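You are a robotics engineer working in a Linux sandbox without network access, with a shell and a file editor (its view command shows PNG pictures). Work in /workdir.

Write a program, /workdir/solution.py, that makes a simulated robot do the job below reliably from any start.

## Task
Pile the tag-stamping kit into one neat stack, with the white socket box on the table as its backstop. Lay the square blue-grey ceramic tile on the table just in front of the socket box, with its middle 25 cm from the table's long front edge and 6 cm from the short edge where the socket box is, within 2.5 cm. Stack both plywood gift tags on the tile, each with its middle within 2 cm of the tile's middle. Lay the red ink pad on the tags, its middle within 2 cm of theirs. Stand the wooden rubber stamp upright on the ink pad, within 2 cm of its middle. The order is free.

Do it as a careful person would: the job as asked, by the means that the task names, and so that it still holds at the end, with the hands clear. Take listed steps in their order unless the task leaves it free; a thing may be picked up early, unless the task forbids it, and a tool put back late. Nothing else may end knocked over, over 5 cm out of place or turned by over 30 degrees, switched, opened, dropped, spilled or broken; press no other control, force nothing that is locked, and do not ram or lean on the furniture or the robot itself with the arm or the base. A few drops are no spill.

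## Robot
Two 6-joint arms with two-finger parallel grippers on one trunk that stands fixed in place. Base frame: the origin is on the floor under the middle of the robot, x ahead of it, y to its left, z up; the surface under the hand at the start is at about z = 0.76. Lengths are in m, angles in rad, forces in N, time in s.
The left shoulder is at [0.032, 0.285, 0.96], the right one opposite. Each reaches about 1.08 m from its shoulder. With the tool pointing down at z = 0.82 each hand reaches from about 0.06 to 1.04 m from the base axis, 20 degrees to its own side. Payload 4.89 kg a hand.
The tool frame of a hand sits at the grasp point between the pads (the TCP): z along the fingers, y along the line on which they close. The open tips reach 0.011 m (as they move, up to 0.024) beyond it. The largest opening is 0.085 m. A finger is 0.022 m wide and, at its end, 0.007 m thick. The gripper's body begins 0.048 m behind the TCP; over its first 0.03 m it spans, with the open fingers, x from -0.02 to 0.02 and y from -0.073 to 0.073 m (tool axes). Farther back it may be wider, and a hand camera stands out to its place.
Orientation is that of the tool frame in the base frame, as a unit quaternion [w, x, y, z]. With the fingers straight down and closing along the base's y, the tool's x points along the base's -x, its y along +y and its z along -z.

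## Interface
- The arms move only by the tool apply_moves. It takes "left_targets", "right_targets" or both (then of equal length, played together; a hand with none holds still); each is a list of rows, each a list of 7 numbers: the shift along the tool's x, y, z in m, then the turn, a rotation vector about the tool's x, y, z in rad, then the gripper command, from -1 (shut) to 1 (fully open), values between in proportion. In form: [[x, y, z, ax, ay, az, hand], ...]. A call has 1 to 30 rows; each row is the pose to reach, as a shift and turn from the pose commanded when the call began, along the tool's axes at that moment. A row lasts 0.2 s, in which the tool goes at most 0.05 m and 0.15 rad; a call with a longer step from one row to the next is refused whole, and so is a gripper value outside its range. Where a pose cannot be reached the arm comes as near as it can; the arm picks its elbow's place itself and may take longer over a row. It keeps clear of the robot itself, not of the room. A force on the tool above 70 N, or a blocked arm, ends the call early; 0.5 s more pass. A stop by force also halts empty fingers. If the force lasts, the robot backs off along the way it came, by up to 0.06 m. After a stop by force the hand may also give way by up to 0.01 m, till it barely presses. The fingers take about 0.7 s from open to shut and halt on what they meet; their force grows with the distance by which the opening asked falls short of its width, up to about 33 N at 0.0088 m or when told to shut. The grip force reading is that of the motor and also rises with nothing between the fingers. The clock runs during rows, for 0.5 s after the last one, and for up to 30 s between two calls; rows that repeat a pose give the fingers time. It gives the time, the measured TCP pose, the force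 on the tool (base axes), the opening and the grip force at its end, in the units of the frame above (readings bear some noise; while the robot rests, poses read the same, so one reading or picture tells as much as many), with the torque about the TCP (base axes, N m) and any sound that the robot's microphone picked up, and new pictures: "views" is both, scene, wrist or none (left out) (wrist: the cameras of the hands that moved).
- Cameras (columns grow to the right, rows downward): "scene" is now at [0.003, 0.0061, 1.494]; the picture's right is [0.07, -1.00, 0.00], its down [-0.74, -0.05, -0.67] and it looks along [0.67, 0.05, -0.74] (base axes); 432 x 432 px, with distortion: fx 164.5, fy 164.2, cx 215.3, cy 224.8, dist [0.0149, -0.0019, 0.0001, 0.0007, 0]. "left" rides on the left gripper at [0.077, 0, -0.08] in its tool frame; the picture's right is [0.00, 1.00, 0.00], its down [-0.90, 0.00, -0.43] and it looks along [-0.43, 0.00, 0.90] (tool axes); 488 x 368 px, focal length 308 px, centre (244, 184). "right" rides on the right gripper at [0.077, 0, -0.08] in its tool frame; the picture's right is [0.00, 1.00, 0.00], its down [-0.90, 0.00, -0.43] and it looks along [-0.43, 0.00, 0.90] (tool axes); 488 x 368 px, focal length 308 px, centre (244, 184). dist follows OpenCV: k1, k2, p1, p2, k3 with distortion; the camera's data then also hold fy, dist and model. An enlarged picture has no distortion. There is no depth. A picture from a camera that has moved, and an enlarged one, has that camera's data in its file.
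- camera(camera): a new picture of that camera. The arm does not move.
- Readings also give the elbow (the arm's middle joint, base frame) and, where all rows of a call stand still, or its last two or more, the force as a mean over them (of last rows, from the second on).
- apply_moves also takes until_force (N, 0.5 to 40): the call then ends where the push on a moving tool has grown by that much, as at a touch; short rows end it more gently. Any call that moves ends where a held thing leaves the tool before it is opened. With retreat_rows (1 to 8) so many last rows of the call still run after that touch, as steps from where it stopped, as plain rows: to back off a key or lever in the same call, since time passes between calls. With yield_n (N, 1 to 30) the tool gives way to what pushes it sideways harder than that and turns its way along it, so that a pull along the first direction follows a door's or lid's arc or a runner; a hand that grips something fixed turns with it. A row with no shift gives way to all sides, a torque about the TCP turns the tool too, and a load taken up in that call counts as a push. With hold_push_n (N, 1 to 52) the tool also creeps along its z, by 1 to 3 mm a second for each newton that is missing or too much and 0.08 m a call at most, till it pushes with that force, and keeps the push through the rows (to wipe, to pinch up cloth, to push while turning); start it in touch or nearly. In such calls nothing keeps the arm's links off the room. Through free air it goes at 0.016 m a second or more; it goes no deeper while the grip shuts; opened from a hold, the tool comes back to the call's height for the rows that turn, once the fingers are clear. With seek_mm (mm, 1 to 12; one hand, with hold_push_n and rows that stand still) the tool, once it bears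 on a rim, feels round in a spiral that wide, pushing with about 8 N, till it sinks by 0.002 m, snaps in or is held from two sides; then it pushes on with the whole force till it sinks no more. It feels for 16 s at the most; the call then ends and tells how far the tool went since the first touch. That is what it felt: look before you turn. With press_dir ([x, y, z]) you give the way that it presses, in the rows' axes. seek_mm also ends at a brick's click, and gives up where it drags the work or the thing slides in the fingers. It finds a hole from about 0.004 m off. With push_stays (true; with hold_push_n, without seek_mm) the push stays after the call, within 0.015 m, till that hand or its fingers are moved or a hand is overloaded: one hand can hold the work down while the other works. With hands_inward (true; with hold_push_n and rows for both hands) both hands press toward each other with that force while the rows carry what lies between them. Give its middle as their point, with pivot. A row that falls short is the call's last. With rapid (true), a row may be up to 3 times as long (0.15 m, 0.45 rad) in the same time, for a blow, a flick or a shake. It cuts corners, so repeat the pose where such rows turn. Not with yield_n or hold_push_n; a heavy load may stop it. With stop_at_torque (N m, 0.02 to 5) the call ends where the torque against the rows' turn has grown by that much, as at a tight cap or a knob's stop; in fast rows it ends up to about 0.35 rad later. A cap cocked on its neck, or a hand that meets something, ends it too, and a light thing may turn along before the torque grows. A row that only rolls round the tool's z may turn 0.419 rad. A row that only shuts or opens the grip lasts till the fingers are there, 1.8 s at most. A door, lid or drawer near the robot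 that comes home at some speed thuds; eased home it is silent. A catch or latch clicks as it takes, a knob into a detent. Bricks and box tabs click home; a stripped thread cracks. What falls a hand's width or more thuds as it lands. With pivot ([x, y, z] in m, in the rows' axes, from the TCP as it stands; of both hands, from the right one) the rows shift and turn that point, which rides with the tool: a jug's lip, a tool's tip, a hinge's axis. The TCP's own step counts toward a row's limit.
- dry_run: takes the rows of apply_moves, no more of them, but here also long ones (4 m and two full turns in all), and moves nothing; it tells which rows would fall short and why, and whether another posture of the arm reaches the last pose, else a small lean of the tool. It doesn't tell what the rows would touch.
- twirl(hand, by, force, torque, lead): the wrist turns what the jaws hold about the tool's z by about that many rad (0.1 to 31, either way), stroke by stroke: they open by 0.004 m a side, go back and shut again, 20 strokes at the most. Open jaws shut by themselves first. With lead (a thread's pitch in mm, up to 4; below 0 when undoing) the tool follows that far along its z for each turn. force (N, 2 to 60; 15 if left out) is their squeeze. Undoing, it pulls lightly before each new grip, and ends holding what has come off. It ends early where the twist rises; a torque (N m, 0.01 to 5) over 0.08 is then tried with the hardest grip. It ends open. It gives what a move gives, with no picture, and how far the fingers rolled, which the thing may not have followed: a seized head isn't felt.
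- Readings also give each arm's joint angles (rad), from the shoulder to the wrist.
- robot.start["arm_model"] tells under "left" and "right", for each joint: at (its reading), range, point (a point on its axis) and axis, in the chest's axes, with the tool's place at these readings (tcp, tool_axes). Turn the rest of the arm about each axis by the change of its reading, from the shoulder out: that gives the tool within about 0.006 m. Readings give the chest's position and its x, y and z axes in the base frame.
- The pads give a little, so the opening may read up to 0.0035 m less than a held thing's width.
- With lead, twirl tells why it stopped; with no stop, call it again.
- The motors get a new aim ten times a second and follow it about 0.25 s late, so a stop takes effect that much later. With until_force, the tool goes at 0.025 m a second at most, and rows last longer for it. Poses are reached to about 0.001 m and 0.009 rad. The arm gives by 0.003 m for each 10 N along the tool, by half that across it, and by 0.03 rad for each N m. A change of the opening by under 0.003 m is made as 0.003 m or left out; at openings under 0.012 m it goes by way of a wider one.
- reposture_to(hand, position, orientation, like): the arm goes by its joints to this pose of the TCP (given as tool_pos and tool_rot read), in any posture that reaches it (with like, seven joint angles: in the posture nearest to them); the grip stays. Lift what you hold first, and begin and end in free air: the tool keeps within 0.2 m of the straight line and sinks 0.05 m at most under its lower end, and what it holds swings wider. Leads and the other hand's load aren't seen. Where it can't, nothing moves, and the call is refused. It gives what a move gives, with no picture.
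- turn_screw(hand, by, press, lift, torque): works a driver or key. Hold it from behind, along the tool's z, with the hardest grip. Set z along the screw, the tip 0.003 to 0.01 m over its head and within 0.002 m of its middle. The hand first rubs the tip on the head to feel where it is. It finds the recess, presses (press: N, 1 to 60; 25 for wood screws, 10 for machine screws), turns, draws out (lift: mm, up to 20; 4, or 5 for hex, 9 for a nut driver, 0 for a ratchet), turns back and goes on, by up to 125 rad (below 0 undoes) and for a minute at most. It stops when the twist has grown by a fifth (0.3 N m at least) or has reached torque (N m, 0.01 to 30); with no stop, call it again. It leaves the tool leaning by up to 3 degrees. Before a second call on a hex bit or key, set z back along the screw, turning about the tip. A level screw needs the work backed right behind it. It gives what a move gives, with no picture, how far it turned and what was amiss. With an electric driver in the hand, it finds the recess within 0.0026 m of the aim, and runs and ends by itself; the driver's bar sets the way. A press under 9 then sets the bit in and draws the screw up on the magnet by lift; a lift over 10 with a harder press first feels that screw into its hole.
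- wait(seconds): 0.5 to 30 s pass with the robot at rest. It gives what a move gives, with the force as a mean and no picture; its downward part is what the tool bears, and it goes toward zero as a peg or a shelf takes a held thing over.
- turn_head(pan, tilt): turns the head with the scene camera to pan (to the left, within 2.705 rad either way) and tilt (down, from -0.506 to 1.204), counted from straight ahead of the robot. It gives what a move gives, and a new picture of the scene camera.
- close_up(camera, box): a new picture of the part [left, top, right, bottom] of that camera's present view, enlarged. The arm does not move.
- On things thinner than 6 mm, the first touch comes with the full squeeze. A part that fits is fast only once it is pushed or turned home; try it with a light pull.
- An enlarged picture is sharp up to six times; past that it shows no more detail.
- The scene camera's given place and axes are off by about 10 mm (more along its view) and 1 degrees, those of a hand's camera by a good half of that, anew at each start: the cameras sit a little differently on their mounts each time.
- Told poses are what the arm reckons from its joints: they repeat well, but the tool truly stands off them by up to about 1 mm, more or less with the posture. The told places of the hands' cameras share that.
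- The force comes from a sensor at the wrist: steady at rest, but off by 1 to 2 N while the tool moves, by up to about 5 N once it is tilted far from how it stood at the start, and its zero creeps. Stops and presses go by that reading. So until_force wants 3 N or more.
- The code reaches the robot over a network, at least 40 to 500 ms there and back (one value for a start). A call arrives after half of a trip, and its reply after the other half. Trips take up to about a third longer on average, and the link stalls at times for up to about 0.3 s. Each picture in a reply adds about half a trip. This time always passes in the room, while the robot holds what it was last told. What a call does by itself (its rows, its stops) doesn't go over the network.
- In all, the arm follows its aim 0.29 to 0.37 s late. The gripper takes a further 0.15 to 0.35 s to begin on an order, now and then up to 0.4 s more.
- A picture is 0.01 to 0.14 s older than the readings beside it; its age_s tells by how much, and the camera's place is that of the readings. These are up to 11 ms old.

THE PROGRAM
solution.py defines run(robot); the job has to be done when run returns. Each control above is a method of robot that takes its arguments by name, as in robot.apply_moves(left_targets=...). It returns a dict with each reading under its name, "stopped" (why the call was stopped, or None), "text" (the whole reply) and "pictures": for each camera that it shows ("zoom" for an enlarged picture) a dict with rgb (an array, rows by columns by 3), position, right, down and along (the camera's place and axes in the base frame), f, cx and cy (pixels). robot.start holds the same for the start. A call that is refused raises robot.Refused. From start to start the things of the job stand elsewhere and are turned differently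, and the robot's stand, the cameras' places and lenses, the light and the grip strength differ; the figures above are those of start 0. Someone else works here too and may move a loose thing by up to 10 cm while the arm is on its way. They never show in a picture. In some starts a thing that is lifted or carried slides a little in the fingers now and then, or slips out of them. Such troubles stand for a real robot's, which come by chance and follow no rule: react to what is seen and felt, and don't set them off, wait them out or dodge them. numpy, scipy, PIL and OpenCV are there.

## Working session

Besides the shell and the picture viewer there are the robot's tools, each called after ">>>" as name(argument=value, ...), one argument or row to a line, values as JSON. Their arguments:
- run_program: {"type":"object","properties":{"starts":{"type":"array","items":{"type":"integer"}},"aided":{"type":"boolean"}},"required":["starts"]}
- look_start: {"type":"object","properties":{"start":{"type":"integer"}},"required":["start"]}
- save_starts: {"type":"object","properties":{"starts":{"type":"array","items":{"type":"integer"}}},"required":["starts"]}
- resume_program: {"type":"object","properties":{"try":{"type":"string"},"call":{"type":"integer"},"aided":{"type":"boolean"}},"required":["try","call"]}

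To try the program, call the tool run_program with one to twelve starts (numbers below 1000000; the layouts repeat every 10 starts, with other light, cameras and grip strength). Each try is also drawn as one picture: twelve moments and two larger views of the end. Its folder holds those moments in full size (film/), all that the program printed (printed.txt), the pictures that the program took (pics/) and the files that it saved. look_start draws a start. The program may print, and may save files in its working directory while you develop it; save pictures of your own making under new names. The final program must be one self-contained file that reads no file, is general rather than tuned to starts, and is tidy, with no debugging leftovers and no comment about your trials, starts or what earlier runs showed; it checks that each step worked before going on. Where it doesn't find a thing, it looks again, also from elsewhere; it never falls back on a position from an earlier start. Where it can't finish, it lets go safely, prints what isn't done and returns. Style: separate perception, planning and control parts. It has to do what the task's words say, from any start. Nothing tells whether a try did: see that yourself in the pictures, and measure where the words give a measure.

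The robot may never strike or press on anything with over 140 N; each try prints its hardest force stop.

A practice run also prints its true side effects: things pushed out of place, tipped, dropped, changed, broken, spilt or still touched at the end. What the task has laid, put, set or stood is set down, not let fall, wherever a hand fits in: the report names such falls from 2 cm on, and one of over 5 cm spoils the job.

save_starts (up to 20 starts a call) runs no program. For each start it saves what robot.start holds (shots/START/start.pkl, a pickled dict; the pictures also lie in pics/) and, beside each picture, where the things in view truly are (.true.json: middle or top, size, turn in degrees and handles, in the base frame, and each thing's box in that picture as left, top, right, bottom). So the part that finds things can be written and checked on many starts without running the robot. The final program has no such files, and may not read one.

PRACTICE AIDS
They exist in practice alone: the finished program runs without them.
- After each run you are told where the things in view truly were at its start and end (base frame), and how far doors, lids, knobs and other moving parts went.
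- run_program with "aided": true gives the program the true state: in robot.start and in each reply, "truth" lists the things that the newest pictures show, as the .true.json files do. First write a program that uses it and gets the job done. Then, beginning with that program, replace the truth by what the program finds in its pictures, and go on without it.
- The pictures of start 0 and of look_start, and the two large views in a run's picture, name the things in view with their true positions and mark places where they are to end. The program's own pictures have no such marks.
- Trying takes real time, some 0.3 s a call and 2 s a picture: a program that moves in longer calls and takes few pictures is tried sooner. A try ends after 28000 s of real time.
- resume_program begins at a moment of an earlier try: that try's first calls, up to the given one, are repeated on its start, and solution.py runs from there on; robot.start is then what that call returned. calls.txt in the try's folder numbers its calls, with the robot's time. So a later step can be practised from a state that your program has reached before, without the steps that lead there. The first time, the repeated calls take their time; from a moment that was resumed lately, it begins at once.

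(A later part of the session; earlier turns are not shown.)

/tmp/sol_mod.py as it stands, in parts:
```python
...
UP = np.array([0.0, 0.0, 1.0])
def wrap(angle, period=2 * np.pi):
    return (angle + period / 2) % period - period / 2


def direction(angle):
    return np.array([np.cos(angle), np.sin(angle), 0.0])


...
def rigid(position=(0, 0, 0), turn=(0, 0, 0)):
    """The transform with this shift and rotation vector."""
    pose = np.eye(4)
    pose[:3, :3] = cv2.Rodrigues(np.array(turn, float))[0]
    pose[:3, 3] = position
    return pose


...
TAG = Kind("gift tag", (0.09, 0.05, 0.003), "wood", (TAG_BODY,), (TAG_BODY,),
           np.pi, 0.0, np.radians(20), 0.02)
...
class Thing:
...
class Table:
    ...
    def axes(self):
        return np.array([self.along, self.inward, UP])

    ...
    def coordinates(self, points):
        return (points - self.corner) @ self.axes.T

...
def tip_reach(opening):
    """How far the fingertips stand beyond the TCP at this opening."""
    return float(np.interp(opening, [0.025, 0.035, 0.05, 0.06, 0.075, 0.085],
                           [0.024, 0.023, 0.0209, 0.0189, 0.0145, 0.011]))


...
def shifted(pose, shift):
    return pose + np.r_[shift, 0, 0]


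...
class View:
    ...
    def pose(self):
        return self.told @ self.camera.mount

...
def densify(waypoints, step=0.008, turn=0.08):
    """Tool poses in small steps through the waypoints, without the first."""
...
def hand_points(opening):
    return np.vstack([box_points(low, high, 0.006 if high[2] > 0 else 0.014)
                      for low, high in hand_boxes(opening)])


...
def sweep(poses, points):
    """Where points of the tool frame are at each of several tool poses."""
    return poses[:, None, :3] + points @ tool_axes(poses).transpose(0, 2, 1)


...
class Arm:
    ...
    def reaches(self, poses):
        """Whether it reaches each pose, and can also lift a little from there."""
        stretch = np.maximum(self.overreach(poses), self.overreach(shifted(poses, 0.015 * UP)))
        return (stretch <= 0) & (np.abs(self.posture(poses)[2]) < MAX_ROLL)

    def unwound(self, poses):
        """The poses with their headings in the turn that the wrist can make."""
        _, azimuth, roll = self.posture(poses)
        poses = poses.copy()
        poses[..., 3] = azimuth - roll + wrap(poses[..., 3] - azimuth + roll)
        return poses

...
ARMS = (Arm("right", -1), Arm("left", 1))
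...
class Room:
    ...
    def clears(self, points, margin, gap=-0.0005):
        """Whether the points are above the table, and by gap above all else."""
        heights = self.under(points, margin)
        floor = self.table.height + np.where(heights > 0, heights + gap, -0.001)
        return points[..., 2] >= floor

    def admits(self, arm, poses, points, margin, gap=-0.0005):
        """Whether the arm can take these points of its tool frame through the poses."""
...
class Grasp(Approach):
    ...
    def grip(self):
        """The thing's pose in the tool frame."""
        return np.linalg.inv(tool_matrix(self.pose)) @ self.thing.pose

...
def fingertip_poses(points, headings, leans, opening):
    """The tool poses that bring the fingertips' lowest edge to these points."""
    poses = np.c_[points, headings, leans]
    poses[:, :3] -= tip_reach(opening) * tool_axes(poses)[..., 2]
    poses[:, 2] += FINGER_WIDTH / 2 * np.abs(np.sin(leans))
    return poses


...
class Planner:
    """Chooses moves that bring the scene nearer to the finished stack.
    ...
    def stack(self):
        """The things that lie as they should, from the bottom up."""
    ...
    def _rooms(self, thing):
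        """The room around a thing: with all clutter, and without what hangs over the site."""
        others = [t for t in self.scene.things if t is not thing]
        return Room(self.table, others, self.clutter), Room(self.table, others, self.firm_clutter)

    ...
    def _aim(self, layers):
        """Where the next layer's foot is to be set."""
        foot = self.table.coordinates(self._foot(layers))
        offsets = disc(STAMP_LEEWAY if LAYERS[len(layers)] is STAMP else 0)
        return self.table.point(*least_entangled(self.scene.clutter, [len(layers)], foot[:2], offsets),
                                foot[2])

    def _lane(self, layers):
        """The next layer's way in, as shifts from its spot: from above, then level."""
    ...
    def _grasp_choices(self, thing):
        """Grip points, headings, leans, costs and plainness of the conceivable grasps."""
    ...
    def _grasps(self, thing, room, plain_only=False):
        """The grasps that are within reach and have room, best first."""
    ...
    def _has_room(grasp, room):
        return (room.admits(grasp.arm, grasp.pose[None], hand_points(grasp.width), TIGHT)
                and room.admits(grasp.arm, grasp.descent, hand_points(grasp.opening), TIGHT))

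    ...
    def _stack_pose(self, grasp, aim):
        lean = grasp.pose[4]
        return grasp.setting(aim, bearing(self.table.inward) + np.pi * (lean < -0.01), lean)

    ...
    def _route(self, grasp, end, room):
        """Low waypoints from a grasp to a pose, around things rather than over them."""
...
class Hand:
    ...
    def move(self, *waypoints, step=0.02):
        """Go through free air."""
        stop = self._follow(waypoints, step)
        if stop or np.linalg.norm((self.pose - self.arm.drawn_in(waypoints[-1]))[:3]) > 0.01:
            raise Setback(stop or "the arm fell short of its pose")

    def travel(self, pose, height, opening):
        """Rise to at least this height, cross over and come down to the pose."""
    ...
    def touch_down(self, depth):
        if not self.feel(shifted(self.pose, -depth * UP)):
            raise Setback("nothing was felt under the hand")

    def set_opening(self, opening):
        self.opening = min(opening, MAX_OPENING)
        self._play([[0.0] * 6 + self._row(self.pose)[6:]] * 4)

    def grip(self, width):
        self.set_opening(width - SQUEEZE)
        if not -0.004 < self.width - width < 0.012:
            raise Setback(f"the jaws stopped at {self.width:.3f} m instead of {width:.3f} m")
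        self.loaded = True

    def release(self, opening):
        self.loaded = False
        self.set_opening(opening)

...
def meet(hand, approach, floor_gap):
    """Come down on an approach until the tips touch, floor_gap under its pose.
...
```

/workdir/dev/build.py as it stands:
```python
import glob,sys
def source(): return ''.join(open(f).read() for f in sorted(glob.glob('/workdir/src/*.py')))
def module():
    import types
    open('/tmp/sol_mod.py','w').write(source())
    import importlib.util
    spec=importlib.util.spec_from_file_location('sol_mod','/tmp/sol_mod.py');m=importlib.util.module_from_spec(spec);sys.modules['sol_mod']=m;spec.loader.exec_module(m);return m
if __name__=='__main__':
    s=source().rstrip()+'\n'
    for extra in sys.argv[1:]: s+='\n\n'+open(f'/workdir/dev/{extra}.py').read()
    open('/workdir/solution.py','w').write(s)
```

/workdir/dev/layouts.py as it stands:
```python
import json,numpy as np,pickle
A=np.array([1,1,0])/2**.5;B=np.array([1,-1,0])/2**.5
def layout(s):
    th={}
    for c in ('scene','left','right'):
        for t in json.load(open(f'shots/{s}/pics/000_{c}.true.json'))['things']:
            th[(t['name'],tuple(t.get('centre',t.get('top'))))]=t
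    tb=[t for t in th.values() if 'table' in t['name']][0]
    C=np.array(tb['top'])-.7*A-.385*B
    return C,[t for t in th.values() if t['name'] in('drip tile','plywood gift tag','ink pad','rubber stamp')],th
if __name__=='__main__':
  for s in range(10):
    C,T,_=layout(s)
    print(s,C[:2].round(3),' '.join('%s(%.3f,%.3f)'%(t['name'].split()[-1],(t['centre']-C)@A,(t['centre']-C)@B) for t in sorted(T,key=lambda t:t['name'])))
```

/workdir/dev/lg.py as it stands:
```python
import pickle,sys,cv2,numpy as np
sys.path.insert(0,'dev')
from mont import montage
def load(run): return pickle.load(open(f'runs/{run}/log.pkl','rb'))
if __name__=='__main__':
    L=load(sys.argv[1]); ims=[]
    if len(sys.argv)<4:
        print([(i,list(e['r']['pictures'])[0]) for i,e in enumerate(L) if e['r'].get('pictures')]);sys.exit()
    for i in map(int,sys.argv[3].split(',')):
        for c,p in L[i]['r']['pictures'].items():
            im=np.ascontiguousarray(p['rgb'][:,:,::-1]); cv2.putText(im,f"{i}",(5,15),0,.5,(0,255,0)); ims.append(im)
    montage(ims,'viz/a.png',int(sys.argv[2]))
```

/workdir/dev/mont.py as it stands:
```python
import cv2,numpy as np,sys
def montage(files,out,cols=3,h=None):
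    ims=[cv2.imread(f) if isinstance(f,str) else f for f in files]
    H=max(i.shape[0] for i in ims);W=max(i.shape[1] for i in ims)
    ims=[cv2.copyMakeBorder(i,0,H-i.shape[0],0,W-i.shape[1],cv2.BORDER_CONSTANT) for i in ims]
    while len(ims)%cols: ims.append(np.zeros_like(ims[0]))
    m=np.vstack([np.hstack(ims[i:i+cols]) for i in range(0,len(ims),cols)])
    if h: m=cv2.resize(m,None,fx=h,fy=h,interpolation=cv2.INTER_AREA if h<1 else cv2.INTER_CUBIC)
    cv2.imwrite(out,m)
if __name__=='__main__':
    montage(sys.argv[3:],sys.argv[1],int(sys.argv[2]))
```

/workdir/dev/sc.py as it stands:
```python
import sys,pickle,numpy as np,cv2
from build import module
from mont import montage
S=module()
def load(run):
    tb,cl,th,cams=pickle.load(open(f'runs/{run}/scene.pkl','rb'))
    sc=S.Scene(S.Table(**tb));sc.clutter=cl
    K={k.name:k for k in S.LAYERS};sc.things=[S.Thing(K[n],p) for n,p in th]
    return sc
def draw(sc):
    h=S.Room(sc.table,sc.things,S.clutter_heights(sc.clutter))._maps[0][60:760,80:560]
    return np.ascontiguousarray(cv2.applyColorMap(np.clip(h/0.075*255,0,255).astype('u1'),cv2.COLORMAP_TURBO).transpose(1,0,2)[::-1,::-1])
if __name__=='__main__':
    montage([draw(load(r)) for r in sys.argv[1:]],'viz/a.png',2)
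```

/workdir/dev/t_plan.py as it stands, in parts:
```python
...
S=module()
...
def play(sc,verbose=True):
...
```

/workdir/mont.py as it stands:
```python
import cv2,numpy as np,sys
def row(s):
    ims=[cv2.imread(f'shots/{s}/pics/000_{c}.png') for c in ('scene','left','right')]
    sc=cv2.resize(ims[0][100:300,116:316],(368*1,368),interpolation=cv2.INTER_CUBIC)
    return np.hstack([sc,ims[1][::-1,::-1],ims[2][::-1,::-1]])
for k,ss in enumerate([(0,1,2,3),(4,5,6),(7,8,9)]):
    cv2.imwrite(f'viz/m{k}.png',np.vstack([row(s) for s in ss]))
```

View /workdir/viz/a.png

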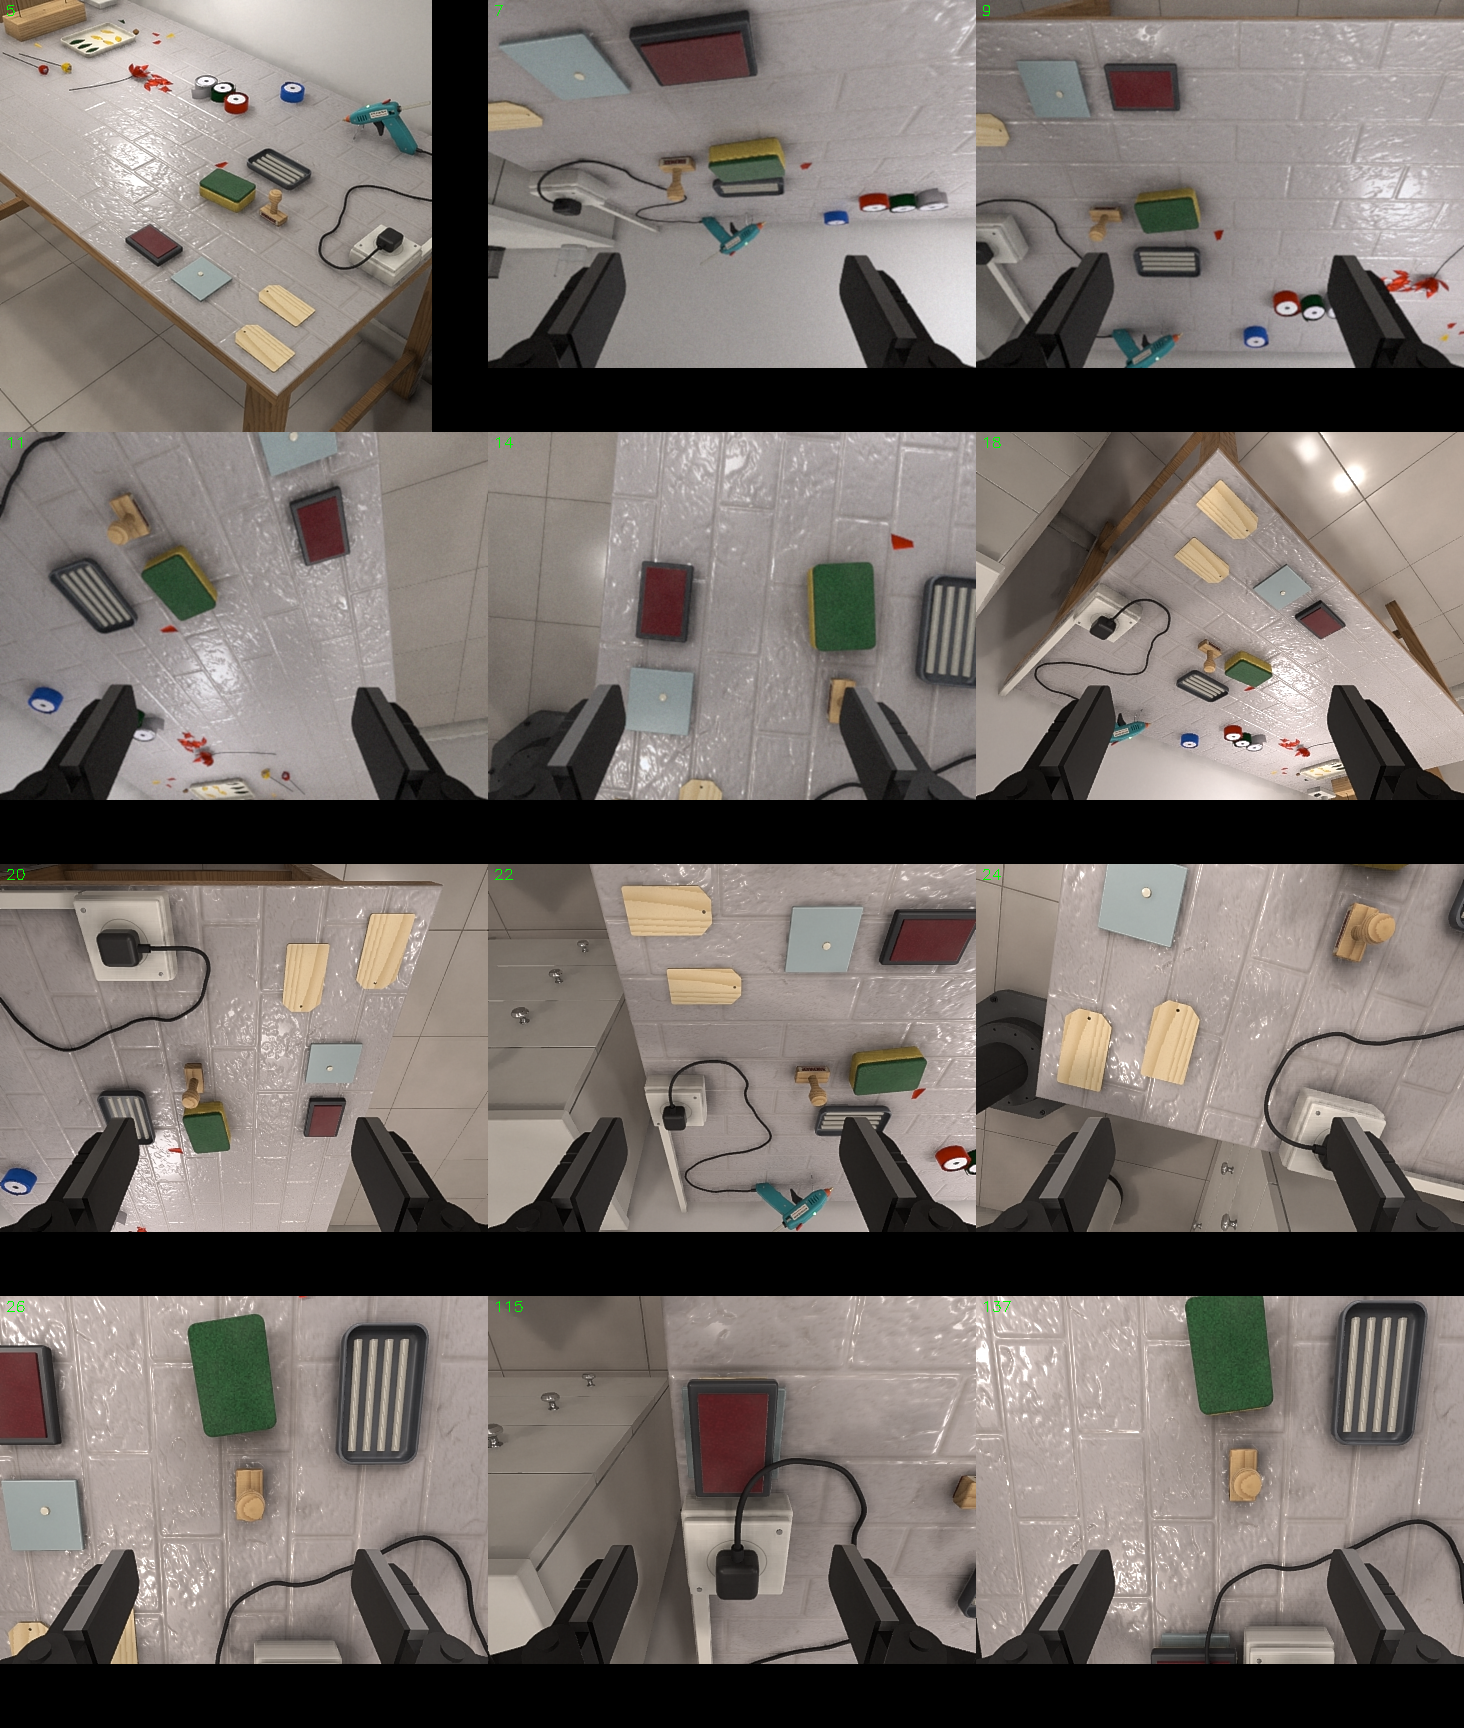

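```bash
cd /workdir && cat > dev/t5.py <<'E'
import sys,time,itertools,numpy as np
from sc import load,S
import t_plan
t_plan.S=S
sc=load(sys.argv[1])
print(t_plan.play(sc))
P=S.Planner(sc)
st=[t for t in sc.things if t.kind is S.STAMP][0]
layers=P.stack();aim,lane=P._aim(layers),P._lane(layers)
room,firm=P._rooms(st)
print(sc.table.coordinates(aim),np.array(lane)@sc.table.axes.T)
for g in itertools.islice(P._grasps(st,firm,True),14):
    spot=P._stack_pose(g,aim);poses=[S.shifted(spot,s) for s in lane]
    print(g.arm.side,np.degrees(g.pose[3:]).round(),g.opening,g.arm.reaches(spot),firm.admits(g.arm,S.densify(poses),S.hand_points(g.opening),S.TIGHT),P._route(g,poses[0],room) is not None)
E
python3 dev/t5.py 009_start5
```

```text
   0.3s right gift tag (0.107 0.140) h45 l0 o68 off0 -> (0.180 0.190) h45 z0.016 via (0.107 0.140)
   0.2s right tile (0.242 0.082) h45 l0 o85 off0 -> STACK+0(0.047 0.243) h-45 z0.016 via (0.100 0.130)
   0.4s right gift tag (0.180 0.190) h45 l0 o68 off-0 -> STACK+0(0.047 0.243) h-45 z0.018 via (0.150 0.170)
   0.2s right gift tag (0.073 0.050) h45 l0 o68 off-0 -> STACK+0(0.047 0.243) h-45 z0.021 via (0.073 0.050)
   1.2s right ink pad (0.359 0.077) h45 l5 o78 off0 -> STACK-16(0.047 0.243) h-45 z0.024 via (0.100 0.130)
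None
[0.041 0.243 0.027] [[ 4.53325101e-18 -4.00000000e-02  1.20000000e-02]
 [ 3.71268095e-18 -2.00000000e-02  0.00000000e+00]
 [ 0.00000000e+00  0.00000000e+00  0.00000000e+00]
 [ 0.00000000e+00  0.00000000e+00  0.00000000e+00]]
```

```bash
cd /workdir && cat >> dev/t5.py <<'E'
pts,hd,ln,costs,plain=P._grasp_choices(st);pts[:,2]=sc.table.height+.002
for arm in S.ARMS:
    poses=arm.unwound(S.fingertip_poses(pts,hd,ln,.026))
    for i in np.flatnonzero(arm.reaches(poses)):
        g=S.Grasp(arm,st,poses[i],.035,.026,.002,plain[i])
        if abs(g.grip[0,3])>.008: continue
        w=S.sweep(g.descent,S.hand_points(.035));bad=~firm.clears(w,S.TIGHT)
        print(arm.side,np.degrees(poses[i][3:]).round(),plain[i],P._has_room(g,firm),bad.sum(),sc.table.coordinates(w[bad]).mean(0).round(3) if bad.any() else '')
E
python3 dev/t5.py 009_start5 | tail -n +11
```

```text
right [44.  0.] True False 0 
right [44.  5.] True False 0 
right [44. 10.] True False 0 
right [44. 15.] True False 0 
right [44. 20.] True False 0 
right [44. 20.] True False 0 
right [44. 25.] True False 0 
right [44. 25.] True False 0 
right [44. 30.] False False 0 
right [44. 30.] False False 0 
right [44. 35.] False False 2 [0.096 0.307 0.037]
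right [44. 35.] False False 0 
right [44. 40.] False False 10 [0.096 0.299 0.028]
right [44. 40.] False False 4 [0.107 0.287 0.022]
right [44. 45.] False False 35 [0.096 0.297 0.019]
right [44. 45.] False False 27 [0.106 0.291 0.015]
right [44. 50.] False False 114 [0.096 0.296 0.011]
right [44. 50.] False False 89 [0.108 0.293 0.008]
right [-136.  -50.] False False 0 
right [-136.  -50.] False False 0 
right [-136.  -45.] False False 0 
right [-136.  -45.] False False 0 
right [-136.  -40.] False False 0 
right [-136.  -40.] False False 0 
right [-136.  -35.] False False 0 
right [-136.  -35.] False False 0 
right [-136.  -30.] False False 0 
right [-136.  -30.] False False 0 
right [-136.  -25.] True False 0 
right [-136.  -25.] True False 0 
right [-136.  -20.] True False 0 
right [-136.  -20.] True False 0 
right [-136.  -15.] True False 0 
right [-136.  -10.] True False 0 
right [-136.   -5.] True False 0 
right [-136.    0.] True False 0 
```

```bash
cd /workdir && cat > dev/grips.py <<'E'
import sys,glob,numpy as np
from lg import load
from scipy.spatial.transform import Rotation as R
from build import module
S=module()
for run in sys.argv[1:]:
    L=load(run)
    for i,e in enumerate(L):
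        if e['name']!='apply_moves': continue
        for side in('left','right'):
            rows=e['kw'].get(side+'_targets')
            if not rows: continue
            o=(rows[-1][6]+1)/2*.085; r=e['r']; p=L[i-1]['r']
            if abs(o-.038)<.0015 and p[side+'_width']>.055:
                w,x,y,z=r[side+'_tool_rot'];M=R.from_quat([x,y,z,w]).as_matrix()
                t=L[i-2]['r']
                n=L[i+1]['r']
                print(run,i,side,'touch z %.4f f%.1f w%.4f'%(t[side+'_tool_pos'][2],t[side+'_force'][2],t[side+'_width']),'| pre z %.4f f%.1f'%(p[side+'_tool_pos'][2],p[side+'_force'][2]),'| z %.4f fz %.1f w %.4f gf %.0f roll %.3f lean %.2f'%(r[side+'_tool_pos'][2],r[side+'_force'][2],r[side+'_width'],r[side+'_grasp_force'],M[2,1],M[2,0]),'FAIL' if r[side+'_width']<.045 else 'slip' if n[side+'_width']<.045 else '')
E
python3 dev/grips.py 008_start0 008_start2 008_start4 008_start6 009_start{1,3,5,7,8,9}
```

```text
008_start0 37 right touch z 0.7771 f1.3 w0.0685 | pre z 0.7812 f-0.5 | z 0.7813 fz 0.4 w 0.0500 gf 33 roll 0.001 lean 0.00 Traceback (most recent call last):
  File "/workdir/dev/grips.py", line 14, in <module>
    if abs(o-.038)<.0015 and p[side+'_width']>.055:
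                             ~^^^^^^^^^^^^^^^
KeyError: 'right_width'
```

```bash
cd /workdir && sed -i "s/p\[side+'_width'\]>.055/p.get(side+'_width',0)>.055/; s/n\[side+'_width'\]<.045/n.get(side+'_width',1)<.045/" dev/grips.py && python3 dev/grips.py 008_start0 008_start2 008_start4 008_start6 009_start{1,3,5,7,8,9}
```

```text
008_start0 37 right touch z 0.7771 f1.3 w0.0685 | pre z 0.7812 f-0.5 | z 0.7813 fz 0.4 w 0.0500 gf 33 roll 0.001 lean 0.00 
008_start0 70 right touch z 0.7770 f1.1 w0.0680 | pre z 0.7807 f-0.2 | z 0.7812 fz 0.7 w 0.0500 gf 33 roll 0.003 lean 0.00 
008_start0 88 right touch z 0.7770 f1.0 w0.0680 | pre z 0.7808 f0.2 | z 0.7814 fz 1.3 w 0.0500 gf 33 roll 0.006 lean -0.00 slip
008_start0 100 right touch z 0.7770 f0.8 w0.0680 | pre z 0.7808 f0.1 | z 0.7812 fz 0.6 w 0.0500 gf 33 roll 0.004 lean 0.01 
008_start2 55 left touch z 0.7769 f1.4 w0.0680 | pre z 0.7808 f0.2 | z 0.7811 fz 1.0 w 0.0500 gf 35 roll 0.003 lean -0.00 
008_start2 73 left touch z 0.7775 f0.5 w0.0680 | pre z 0.7815 f-0.9 | z 0.7819 fz 0.9 w 0.0500 gf 35 roll -0.001 lean -0.09 
008_start4 67 right touch z 0.7767 f1.8 w0.0684 | pre z 0.7809 f-0.6 | z 0.7813 fz 0.6 w 0.0499 gf 41 roll 0.000 lean -0.00 
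008_start4 85 right touch z 0.7789 f1.1 w0.0681 | pre z 0.7828 f-1.2 | z 0.7828 fz -0.8 w 0.0499 gf 40 roll 0.000 lean -0.17 
008_start6 46 right touch z 0.7761 f1.4 w0.0677 | pre z 0.7803 f0.3 | z 0.7837 fz 8.1 w 0.0384 gf 1 roll -0.009 lean -0.00 FAIL
008_start6 57 right touch z 0.7759 f1.1 w0.0680 | pre z 0.7798 f-0.1 | z 0.7801 fz 0.9 w 0.0500 gf 39 roll 0.000 lean 0.01 
008_start6 90 right touch z 0.7759 f1.7 w0.0680 | pre z 0.7803 f-0.6 | z 0.7805 fz 0.1 w 0.0500 gf 39 roll 0.001 lean -0.01 
008_start6 108 right touch z 0.7758 f1.0 w0.0680 | pre z 0.7795 f0.1 | z 0.7800 fz 1.2 w 0.0500 gf 39 roll -0.002 lean -0.01 
009_start1 54 right touch z 0.7768 f1.1 w0.0685 | pre z 0.7810 f-0.5 | z 0.7813 fz 0.6 w 0.0500 gf 22 roll -0.001 lean -0.00 
009_start1 72 right touch z 0.7769 f0.5 w0.0680 | pre z 0.7809 f-0.5 | z 0.7814 fz 1.1 w 0.0500 gf 22 roll 0.004 lean -0.00 
009_start3 37 right touch z 0.7767 f1.3 w0.0685 | pre z 0.7808 f-0.6 | z 0.7812 fz 0.8 w 0.0500 gf 28 roll -0.000 lean -0.01 
009_start3 75 right touch z 0.7769 f1.3 w0.0680 | pre z 0.7810 f-0.1 | z 0.7812 fz 0.5 w 0.0500 gf 28 roll -0.001 lean 0.00 
009_start3 93 right touch z 0.7770 f1.2 w0.0680 | pre z 0.7809 f0.2 | z 0.7813 fz 0.6 w 0.0500 gf 28 roll -0.003 lean -0.00 
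009_start5 36 right touch z 0.7770 f1.8 w0.0684 | pre z 0.7812 f0.1 | z 0.7813 fz 0.6 w 0.0500 gf 20 roll 0.006 lean -0.00 
009_start5 69 right touch z 0.7766 f1.0 w0.0684 | pre z 0.7807 f0.1 | z 0.7810 fz 0.8 w 0.0500 gf 21 roll 0.006 lean -0.00 
009_start5 87 right touch z 0.7767 f0.8 w0.0680 | pre z 0.7807 f0.3 | z 0.7811 fz 1.1 w 0.0500 gf 21 roll 0.005 lean 0.00 
009_start7 73 right touch z 0.7770 f1.8 w0.0684 | pre z 0.7812 f-0.1 | z 0.7815 fz 1.0 w 0.0504 gf 21 roll 0.001 lean 0.00 
009_start7 91 right touch z 0.7770 f1.5 w0.0684 | pre z 0.7810 f0.6 | z 0.7814 fz 1.3 w 0.0500 gf 21 roll -0.002 lean -0.00 
009_start8 74 right touch z 0.7783 f0.8 w0.0680 | pre z 0.7824 f-0.5 | z 0.7865 fz 2.1 w 0.0380 gf 0 roll 0.003 lean -0.09 FAIL
009_start8 85 right touch z 0.7780 f0.4 w0.0680 | pre z 0.7820 f-0.9 | z 0.7864 fz 1.2 w 0.0380 gf 0 roll -0.011 lean -0.08 FAIL
009_start8 97 right touch z 0.7779 f0.6 w0.0680 | pre z 0.7819 f-0.9 | z 0.7824 fz 0.4 w 0.0500 gf 44 roll -0.001 lean 0.09 
009_start8 117 right touch z 0.7769 f0.5 w0.0689 | pre z 0.7811 f-0.7 | z 0.7814 fz 0.2 w 0.0500 gf 44 roll 0.003 lean 0.00 slip
009_start8 129 right touch z 0.7769 f1.2 w0.0689 | pre z 0.7809 f-0.3 | z 0.7815 fz 1.7 w 0.0500 gf 44 roll 0.006 lean -0.00 
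009_start9 86 right touch z 0.7788 f1.7 w0.0596 | pre z 0.7803 f0.9 | z 0.7810 fz 1.9 w 0.0501 gf 26 roll 0.000 lean -0.00 
009_start9 104 right touch z 0.7765 f1.7 w0.0680 | pre z 0.7807 f0.1 | z 0.7810 fz 0.8 w 0.0501 gf 26 roll -0.004 lean -0.00 
```

```bash
cd /workdir && cat > dev/e5.py <<'E'
def run(robot):
    global SQUEEZE
    hands={a:Hand(robot,a) for a in ARMS}
    hands[ARMS[1]].travel(ARMS[1].parking,.91,.085)
    h=hands[ARMS[0]];arm=ARMS[0]
    pos=np.array([0.89,-0.018,.76]);rng=np.random.default_rng(0)
    h.travel(np.r_[pos+[-.03,0,.12],.78,0],.91,.068)
    for sq,press in ((.012,0),(.005,0),(.005,.001),(.003,.001)):
      out=[]
      for lean in (0,5,5,10,15,20):
        SQUEEZE=sq
        r=robot.camera(camera='right')
        t=min((t for t in r['truth'] if 'tag' in t['name']),key=lambda t:np.linalg.norm(t['centre']-pos))
        th=Thing(TAG,rigid((*t['centre'][:2],.76),(0,0,np.radians(t['yaw']))))
        hd=np.pi/4+wrap(th.yaw-np.pi/4,np.pi)
        off=direction(hd+np.pi/2)*rng.choice([-.002,.002])
        pose=arm.unwound(fingertip_poses([th.pose[:3,3]+off],[hd],[np.radians(lean)],.05))[0]
        g=Grasp(arm,th,pose,.068,.05,0.0,True)
        try:
            h.travel(g.hover,.8,.068)
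            growth=(tip_reach(.05)-tip_reach(.068))*np.cos(pose[4])
            ex=meet(h,g,growth)
            h.move(shifted(pose,(ex-press)*UP));h.grip(.05)
            r=robot.wait(seconds=.5);gf=r['right_grasp_force'];fz=r['right_force'][2]
            up=shifted(pose,.018*UP);tn=up+[-.04,0,0,-.8,0]
            h.move(up,tn,up,tn,up)
            home=arm.unwound(fingertip_poses([pos],[np.pi/4],[np.radians(lean)],.05))[0]
            h.move(shifted(home,.005*UP));h.touch_down(.01)
            out.append('l%d ok gf%.0f fz%.0f w%.1f'%(lean,gf,fz,h.width*1000))
        except Setback as e: out.append('l%d %s'%(lean,str(e)[:22]))
        h.release(.068);h.move(shifted(h.pose,.06*UP))
      print(sq,press,out)
E
python3 dev/build.py e5
```

```text
(no output)
```

>>> run_program(
  starts=[8],
  aided=true,
)

```text
start 8: the program ran to its end; ended at 495 s after 296 calls; force stops 0; side effects: none; picture: runs/010_start8/film.png
truly, at the start (base frame, m): drip tile middle [0.824, 0.081, 0.763], turned -135.0 degrees; craft table top top [1.354, 0.202, 0.76], turned -135.0 degrees; plywood gift tag middle [0.89, -0.018, 0.761], turned -135.0 degrees; plywood gift tag middle [0.707, -0.001, 0.761], turned -135.0 degrees; ink pad middle [0.912, 0.181, 0.767], turned -135.0 degrees; rubber stamp middle [0.769, -0.097, 0.792], turned -135.0 degrees; glue gun plug middle [0.863, -0.226, 0.803], turned -135.0 degrees; pencil middle [0.484, -0.654, 0.824], turned -132.0 degrees
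truly, at the end (base frame, m): drip tile middle [0.824, 0.081, 0.763], turned -135.0 degrees; craft table top top [1.354, 0.202, 0.76], turned -135.0 degrees; plywood gift tag middle [0.89, -0.019, 0.761], turned -134.0 degrees; plywood gift tag middle [0.707, -0.001, 0.761], turned -135.0 degrees; ink pad middle [0.912, 0.181, 0.767], turned -135.0 degrees; rubber stamp middle [0.769, -0.097, 0.792], turned -135.0 degrees; sponge middle [1.054, 0.036, 0.776]; glue gun plug middle [0.863, -0.226, 0.803], turned -135.0 degrees; hot glue stick middle [1.123, -0.055, 0.767], turned -45.0 degrees; hot glue stick middle [1.133, -0.065, 0.767], turned -45.0 degrees; glue stick tray middle [1.138, -0.07, 0.768], turned -135.0 degrees; hot glue stick middle [1.143, -0.075, 0.767], turned -45.0 degrees; glue gun cord middle [1.014, -0.278, 0.768]
0.012 0 ['l0 the jaws stopped at 0.', 'l5 the jaws stopped at 0.', 'l5 the jaws stopped at 0.', 'l10 ok gf44 fz-1 w50.0', 'l15 ok gf44 fz0 w50.0', 'l20 ok gf44 fz1 w50.0']
0.005 0 ['l0 ok gf25 fz-0 w50.0', 'l5 the jaws stopped at 0.', 'l5 the jaws stopped at 0.', 'l10 ok gf26 fz2 w50.0', 'l15 ok gf29 fz-0 w50.0', 'l20 ok gf28 fz-0 w50.0']
0.005 0.001 ['l0 the load slipped out o', 'l5 the jaws stopped at 0.', 'l5 ok gf26 fz2 w50.0', 'l10 ok gf28 fz2 w50.0', 'l15 ok gf28 fz2 w50.0', 'l20 ok gf28 fz2 w50.0']
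0.003 0.001 ['l0 ok gf17 fz2 w50.0', 'l5 the load slipped out o', 'l5 ok gf17 fz2 w50.0', 'l10 the load slipped out o', 'l15 ok gf17 fz2 w50.0', 'l20 ok gf17 fz2 w50.0']
```

```bash
cd /workdir && cat > dev/e5.py <<'E'
def run(robot):
    global SQUEEZE
    hands={a:Hand(robot,a) for a in ARMS}
    hands[ARMS[1]].travel(ARMS[1].parking,.91,.085)
    h=hands[ARMS[0]];arm=ARMS[0]
    pos=np.array([0.89,-0.018,.76]);rng=np.random.default_rng(0)
    h.travel(np.r_[pos+[-.03,0,.12],.78,0],.91,.068)
    def tag():
        r=robot.camera(camera='right')
        return min((t for t in r['truth'] if 'tag' in t['name']),key=lambda t:np.linalg.norm(t['centre']-pos))
    for name,stages,press in (('fast',(.045,),0),('steps',(.06,.056,.052,.048,.045),0),('two+1',(.056,.045),.001),('two+2',(.056,.045),.002)):
      for lean,o in ((0,2),(0,-2),(5,2),(5,-2),(0,0),(5,0)):
        t=tag()
        th=Thing(TAG,rigid((*t['centre'][:2],.76),(0,0,np.radians(t['yaw']))))
        hd=np.pi/4+wrap(th.yaw-np.pi/4,np.pi)
        off=direction(hd+np.pi/2)*o/1000
        pose=arm.unwound(fingertip_poses([th.pose[:3,3]+off],[hd],[np.radians(lean)],.05))[0]
        g=Grasp(arm,th,pose,.068,.05,0.0,True)
        h.travel(g.hover,.8,.068)
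        growth=(tip_reach(.05)-tip_reach(.068))*np.cos(pose[4])
        ex=meet(h,g,growth)
        h.move(shifted(pose,(ex-press)*UP));out=[]
        for s in stages:
            h.set_opening(s);r=robot.wait(seconds=.5)
            out.append('w%.1f z%.1f fz%.1f fy%.1f g%.0f'%(h.width*1000,(h.pose[2]-pose[2])*1000,r['right_force'][2],np.array(r['right_force'])@direction(hd+np.pi/2),r['right_grasp_force']))
        t2=tag()
        print(name,lean,o,'OK ' if h.width>.048 else 'BAD',' | '.join(out[-3:]),'d%.1f'%((np.array(t2['centre'])-t['centre'])@direction(hd+np.pi/2)*1000),t2['centre'][2],t2.get('tilt'))
        h.release(.068);h.move(shifted(h.pose,.06*UP))
E
python3 dev/build.py e5
```

```text
(no output)
```

>>> run_program(
  starts=[8],
  aided=true,
)

```text
start 8: the program ran to its end; ended at 426 s after 330 calls; force stops 0; side effects: none; picture: runs/011_start8/film.png
truly, at the start (base frame, m): drip tile middle [0.824, 0.081, 0.763], turned -135.0 degrees; craft table top top [1.354, 0.202, 0.76], turned -135.0 degrees; plywood gift tag middle [0.89, -0.018, 0.761], turned -135.0 degrees; plywood gift tag middle [0.707, -0.001, 0.761], turned -135.0 degrees; ink pad middle [0.912, 0.181, 0.767], turned -135.0 degrees; rubber stamp middle [0.769, -0.097, 0.792], turned -135.0 degrees; glue gun plug middle [0.863, -0.226, 0.803], turned -135.0 degrees; pencil middle [0.484, -0.654, 0.824], turned -132.0 degrees
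truly, at the end (base frame, m): drip tile middle [0.824, 0.081, 0.763], turned -135.0 degrees; craft table top top [1.354, 0.202, 0.76], turned -135.0 degrees; plywood gift tag middle [0.885, -0.012, 0.761], turned -134.0 degrees; plywood gift tag middle [0.707, -0.001, 0.761], turned -135.0 degrees; ink pad middle [0.912, 0.181, 0.767], turned -135.0 degrees; rubber stamp middle [0.769, -0.097, 0.792], turned -135.0 degrees; sponge middle [1.054, 0.036, 0.776]; glue gun plug middle [0.863, -0.226, 0.803], turned -135.0 degrees; glue gun cord middle [1.014, -0.278, 0.768]
fast 0 2 BAD w45.1 z3.6 fz5.1 fy-0.9 g0 d3.5 0.761 0
fast 0 -2 OK  w50.4 z0.6 fz0.7 fy-0.4 g29 d0.0 0.762 0
fast 5 2 OK  w50.0 z0.7 fz0.1 fy-0.6 g29 d1.4 0.762 0
fast 5 -2 BAD w44.7 z3.5 fz4.9 fy-0.9 g0 d0.0 0.761 0
fast 0 0 OK  w50.0 z0.9 fz0.1 fy-0.6 g28 d1.4 0.762 0
fast 5 0 OK  w50.0 z0.5 fz0.8 fy-0.3 g28 d0.0 0.761 0
steps 0 2 OK  w52.1 z0.5 fz-0.6 fy0.3 g0 | w50.0 z0.6 fz-0.3 fy0.2 g16 | w50.0 z0.7 fz-0.4 fy0.2 g25 d2.8 0.762 0
steps 0 -2 OK  w52.1 z0.5 fz-0.6 fy-0.6 g0 | w50.0 z0.6 fz-0.6 fy-0.3 g17 | w50.0 z0.6 fz-0.9 fy-0.3 g25 d-0.7 0.762 0
steps 5 2 OK  w52.1 z0.7 fz0.3 fy0.2 g0 | w50.0 z0.8 fz0.0 fy-0.4 g17 | w50.0 z0.8 fz0.0 fy-0.5 g25 d2.1 0.762 0
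steps 5 -2 BAD w52.1 z0.9 fz0.5 fy-0.5 g1 | w45.6 z3.4 fz4.7 fy-1.2 g1 | w45.6 z3.4 fz4.9 fy-1.1 g1 d-2.1 0.761 0
steps 0 0 BAD w52.5 z0.6 fz-0.8 fy-0.7 g0 | w45.6 z3.5 fz4.3 fy0.2 g4 | w45.6 z3.5 fz4.3 fy0.2 g3 d-1.5 0.762 2
steps 5 0 OK  w51.7 z0.1 fz0.0 fy-0.6 g0 | w50.0 z0.7 fz0.1 fy-0.4 g17 | w50.0 z0.7 fz-0.1 fy-0.3 g25 d0.7 0.762 0
two+1 0 2 OK  w56.1 z-0.6 fz-1.1 fy0.2 g0 | w50.0 z0.6 fz2.5 fy-0.5 g26 d2.8 0.761 0
two+1 0 -2 OK  w56.1 z-0.7 fz-0.4 fy-0.1 g0 | w50.0 z0.5 fz1.9 fy-0.8 g29 d-0.7 0.761 0
two+1 5 2 OK  w56.1 z-0.7 fz-0.8 fy0.2 g0 | w50.0 z0.6 fz1.7 fy-0.4 g26 d2.1 0.761 0
two+1 5 -2 OK  w56.1 z-0.7 fz-0.7 fy-0.3 g0 | w50.0 z0.5 fz1.7 fy0.4 g28 d-1.4 0.761 0
two+1 0 0 OK  w56.1 z-0.5 fz0.2 fy-1.0 g0 | w50.0 z0.4 fz2.2 fy-0.3 g27 d2.1 0.761 0
two+1 5 0 OK  w56.1 z-0.7 fz-1.2 fy-0.3 g0 | w50.0 z0.8 fz2.2 fy-0.1 g28 d0.0 0.762 0
two+2 0 2 OK  w56.1 z-0.8 fz1.1 fy0.1 g0 | w50.0 z0.5 fz4.2 fy-0.6 g29 d2.8 0.761 0
two+2 0 -2 OK  w56.5 z-0.8 fz1.8 fy-1.3 g1 | w50.0 z0.6 fz2.9 fy-0.3 g29 d-2.1 0.761 0
two+2 5 2 OK  w56.1 z-0.9 fz2.0 fy0.1 g0 | w50.0 z0.7 fz4.0 fy0.2 g28 d1.4 0.762 0
two+2 5 -2 BAD w56.1 z-0.6 fz0.4 fy-0.7 g0 | w46.0 z3.6 fz0.2 fy-0.1 g0 d-9.2 0.761 0
two+2 0 0 OK  w56.5 z-1.1 fz1.5 fy0.5 g1 | w50.0 z0.5 fz4.6 fy-0.2 g28 d0.7 0.761 0
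two+2 5 0 OK  w56.1 z-1.0 fz2.0 fy-0.1 g1 | w50.0 z0.7 fz3.6 fy0.6 g28 d-0.7 0.761 0
```

```bash
cd /workdir && cat > dev/e5.py <<'E'
def run(robot):
    global SQUEEZE
    hands={a:Hand(robot,a) for a in ARMS}
    hands[ARMS[1]].travel(ARMS[1].parking,.91,.085)
    h=hands[ARMS[0]];arm=ARMS[0]
    ts=sorted((t for t in robot.start['truth'] if 'tag' in t['name']),key=lambda t:-t['centre'][0])
    pos=np.r_[ts[0]['centre'][:2],.76];rng=np.random.default_rng(0)
    h.travel(np.r_[pos+[-.03,0,.12],.78,0],.91,.068)
    for sq,press,lean in ((.006,.001,0),(.006,.001,10),(.006,.001,18),(.012,.001,10)):
      out=[]
      for o in (2,-2,0,-1,1,-3,3,-2,0,2):
        SQUEEZE=sq
        r=robot.camera(camera='right')
        t=min((t for t in r['truth'] if 'tag' in t['name']),key=lambda t:np.linalg.norm(t['centre']-pos))
        th=Thing(TAG,rigid((*t['centre'][:2],.76),(0,0,np.radians(t['yaw']))))
        hd=np.pi/4+wrap(th.yaw-np.pi/4,np.pi)
        off=direction(hd+np.pi/2)*o/1000
        pose=arm.unwound(fingertip_poses([th.pose[:3,3]+off],[hd],[np.radians(lean)],.05))[0]
        g=Grasp(arm,th,pose,.068,.05,0.0,True)
        try:
            h.travel(g.hover,.8,.068)
            growth=(tip_reach(.05)-tip_reach(.068))*np.cos(pose[4])
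            ex=meet(h,g,growth)
            h.move(shifted(pose,(ex-press)*UP));h.grip(.05)
            up=shifted(pose,.018*UP);tn=up+[-.04,0,0,-.8,0]
            home=arm.unwound(fingertip_poses([pos],[np.pi/4],[np.radians(lean)],.05))[0]
            h.move(up,tn,up,shifted(home,.005*UP));h.touch_down(.01)
            out.append('ok')
        except Setback as e: out.append(str(e)[4:8]+str(o))
        h.release(.068);h.move(shifted(h.pose,.06*UP))
      print(sq,press,lean,out)
E
python3 dev/build.py e5
```

```text
(no output)
```

>>> run_program(
  starts=[8,4],
  aided=true,
)

```text
start 8: the program ran to its end; ended at 718 s after 411 calls; force stops 0; side effects: none; picture: runs/012_start8/film.png
truly, at the start (base frame, m): drip tile middle [0.824, 0.081, 0.763], turned -135.0 degrees; craft table top top [1.354, 0.202, 0.76], turned -135.0 degrees; plywood gift tag middle [0.89, -0.018, 0.761], turned -135.0 degrees; plywood gift tag middle [0.707, -0.001, 0.761], turned -135.0 degrees; ink pad middle [0.912, 0.181, 0.767], turned -135.0 degrees; rubber stamp middle [0.769, -0.097, 0.792], turned -135.0 degrees; glue gun plug middle [0.863, -0.226, 0.803], turned -135.0 degrees; pencil middle [0.484, -0.654, 0.824], turned -132.0 degrees
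truly, at the end (base frame, m): drip tile middle [0.824, 0.081, 0.763], turned -135.0 degrees; craft table top top [1.354, 0.202, 0.76], turned -135.0 degrees; plywood gift tag middle [0.891, -0.017, 0.761], turned -136.0 degrees; plywood gift tag middle [0.707, -0.001, 0.761], turned -135.0 degrees; ink pad middle [0.912, 0.181, 0.767], turned -135.0 degrees; rubber stamp middle [0.769, -0.097, 0.792], turned -135.0 degrees; sponge middle [1.054, 0.036, 0.776]; glue gun plug middle [0.863, -0.226, 0.803], turned -135.0 degrees; hot glue stick middle [1.123, -0.055, 0.767], turned -45.0 degrees; glue stick tray middle [1.138, -0.07, 0.768], turned -135.0 degrees; glue gun cord middle [1.014, -0.278, 0.768]
0.006 0.001 0 ['ok', 'ok', 'load0', 'ok', 'ok', 'ok', 'load3', 'ok', 'load0', 'ok']
0.006 0.001 10 ['ok', 'ok', 'ok', 'ok', 'ok', 'ok', 'ok', 'ok', 'ok', 'load2']
0.006 0.001 18 ['ok', 'ok', 'ok', 'ok', 'ok', 'ok', 'load3', 'ok', 'ok', 'ok']
0.012 0.001 10 ['ok', 'ok', 'ok', 'ok', 'ok', 'ok', 'ok', 'ok', 'ok', 'ok']

start 4: the program ran to its end; ended at 718 s after 371 calls; force stops 0; side effects: none; picture: runs/012_start4/film.png
truly, at the start (base frame, m): drip tile middle [0.937, 0.159, 0.763], turned -135.0 degrees; craft table top top [1.319, 0.166, 0.76], turned -135.0 degrees; plywood gift tag middle [0.941, -0.057, 0.761], turned -135.0 degrees; plywood gift tag middle [0.77, -0.05, 0.761], turned -135.0 degrees; ink pad middle [1.027, 0.031, 0.767], turned -135.0 degrees; rubber stamp middle [0.863, 0.193, 0.792], turned -135.0 degrees; glue gun plug middle [0.827, -0.261, 0.803], turned -135.0 degrees
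truly, at the end (base frame, m): drip tile middle [0.937, 0.159, 0.763], turned -135.0 degrees; craft table top top [1.319, 0.166, 0.76], turned -135.0 degrees; plywood gift tag middle [0.94, -0.059, 0.761], turned -135.0 degrees; plywood gift tag middle [0.77, -0.05, 0.761], turned -135.0 degrees; ink pad middle [1.027, 0.031, 0.767], turned -135.0 degrees; rubber stamp middle [0.863, 0.193, 0.792], turned -135.0 degrees; ribbon offcut middle [1.115, 0.018, 0.761], its own corners [[1.111, 0.036, 0.762], [1.101, 0.019, 0.762], [1.123, 0.005, 0.761], [1.126, 0.012, 0.761]], 100% lying open; glue gun plug middle [0.827, -0.261, 0.803], turned -135.0 degrees; glue gun cord middle [0.979, -0.313, 0.768]; sponge middle [1.167, 0.113, 0.776]; glue stick tray middle [1.252, 0.007, 0.768], turned -135.0 degrees; glue gun middle [1.217, -0.323, 0.809], turned 57.0 degrees; ribbon roll middle [1.348, -0.013, 0.772], turned -135.0 degrees
0.006 0.001 0 ['nger2', 'nger-2', 'nger0', 'nger-1', 'nger1', 'nger-3', 'nger3', 'nger-2', 'nger0', 'nger2']
0.006 0.001 10 ['ok', 'ok', 'ok', 'ok', 'ok', 'ok', 'ok', 'ok', 'ok', 'ok']
0.006 0.001 18 ['ok', 'ok', 'ok', 'ok', 'ok', 'ok', 'ok', 'ok', 'ok', 'ok']
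0.012 0.001 10 ['ok', 'ok', 'ok', 'ok', 'ok', 'ok', 'ok', 'ok', 'ok', 'ok']
```

```bash
cd /workdir && cat > dev/inhand.py <<'E'
import sys,re,pickle,numpy as np,cv2
from lg import load
from mont import montage
ims=[]
for run,i in (('009_start3',132),('009_start9',162),('009_start8',169),('008_start4',141),('008_start2',112),('009_start1',130),('008_start0',122),('008_start6',130),('009_start7',113),('009_start9',126),('008_start4',107),('009_start1',94)):
    p=list(load(run)[i]['r']['pictures'].values())[0]
    im=np.ascontiguousarray(p['rgb'][:,:,::-1]);cv2.putText(im,f"{run} {i}",(5,15),0,.5,(0,255,0));ims.append(im)
montage(ims,'viz/a.png',3)
E
python3 dev/inhand.py
```

```text
(no output)
```

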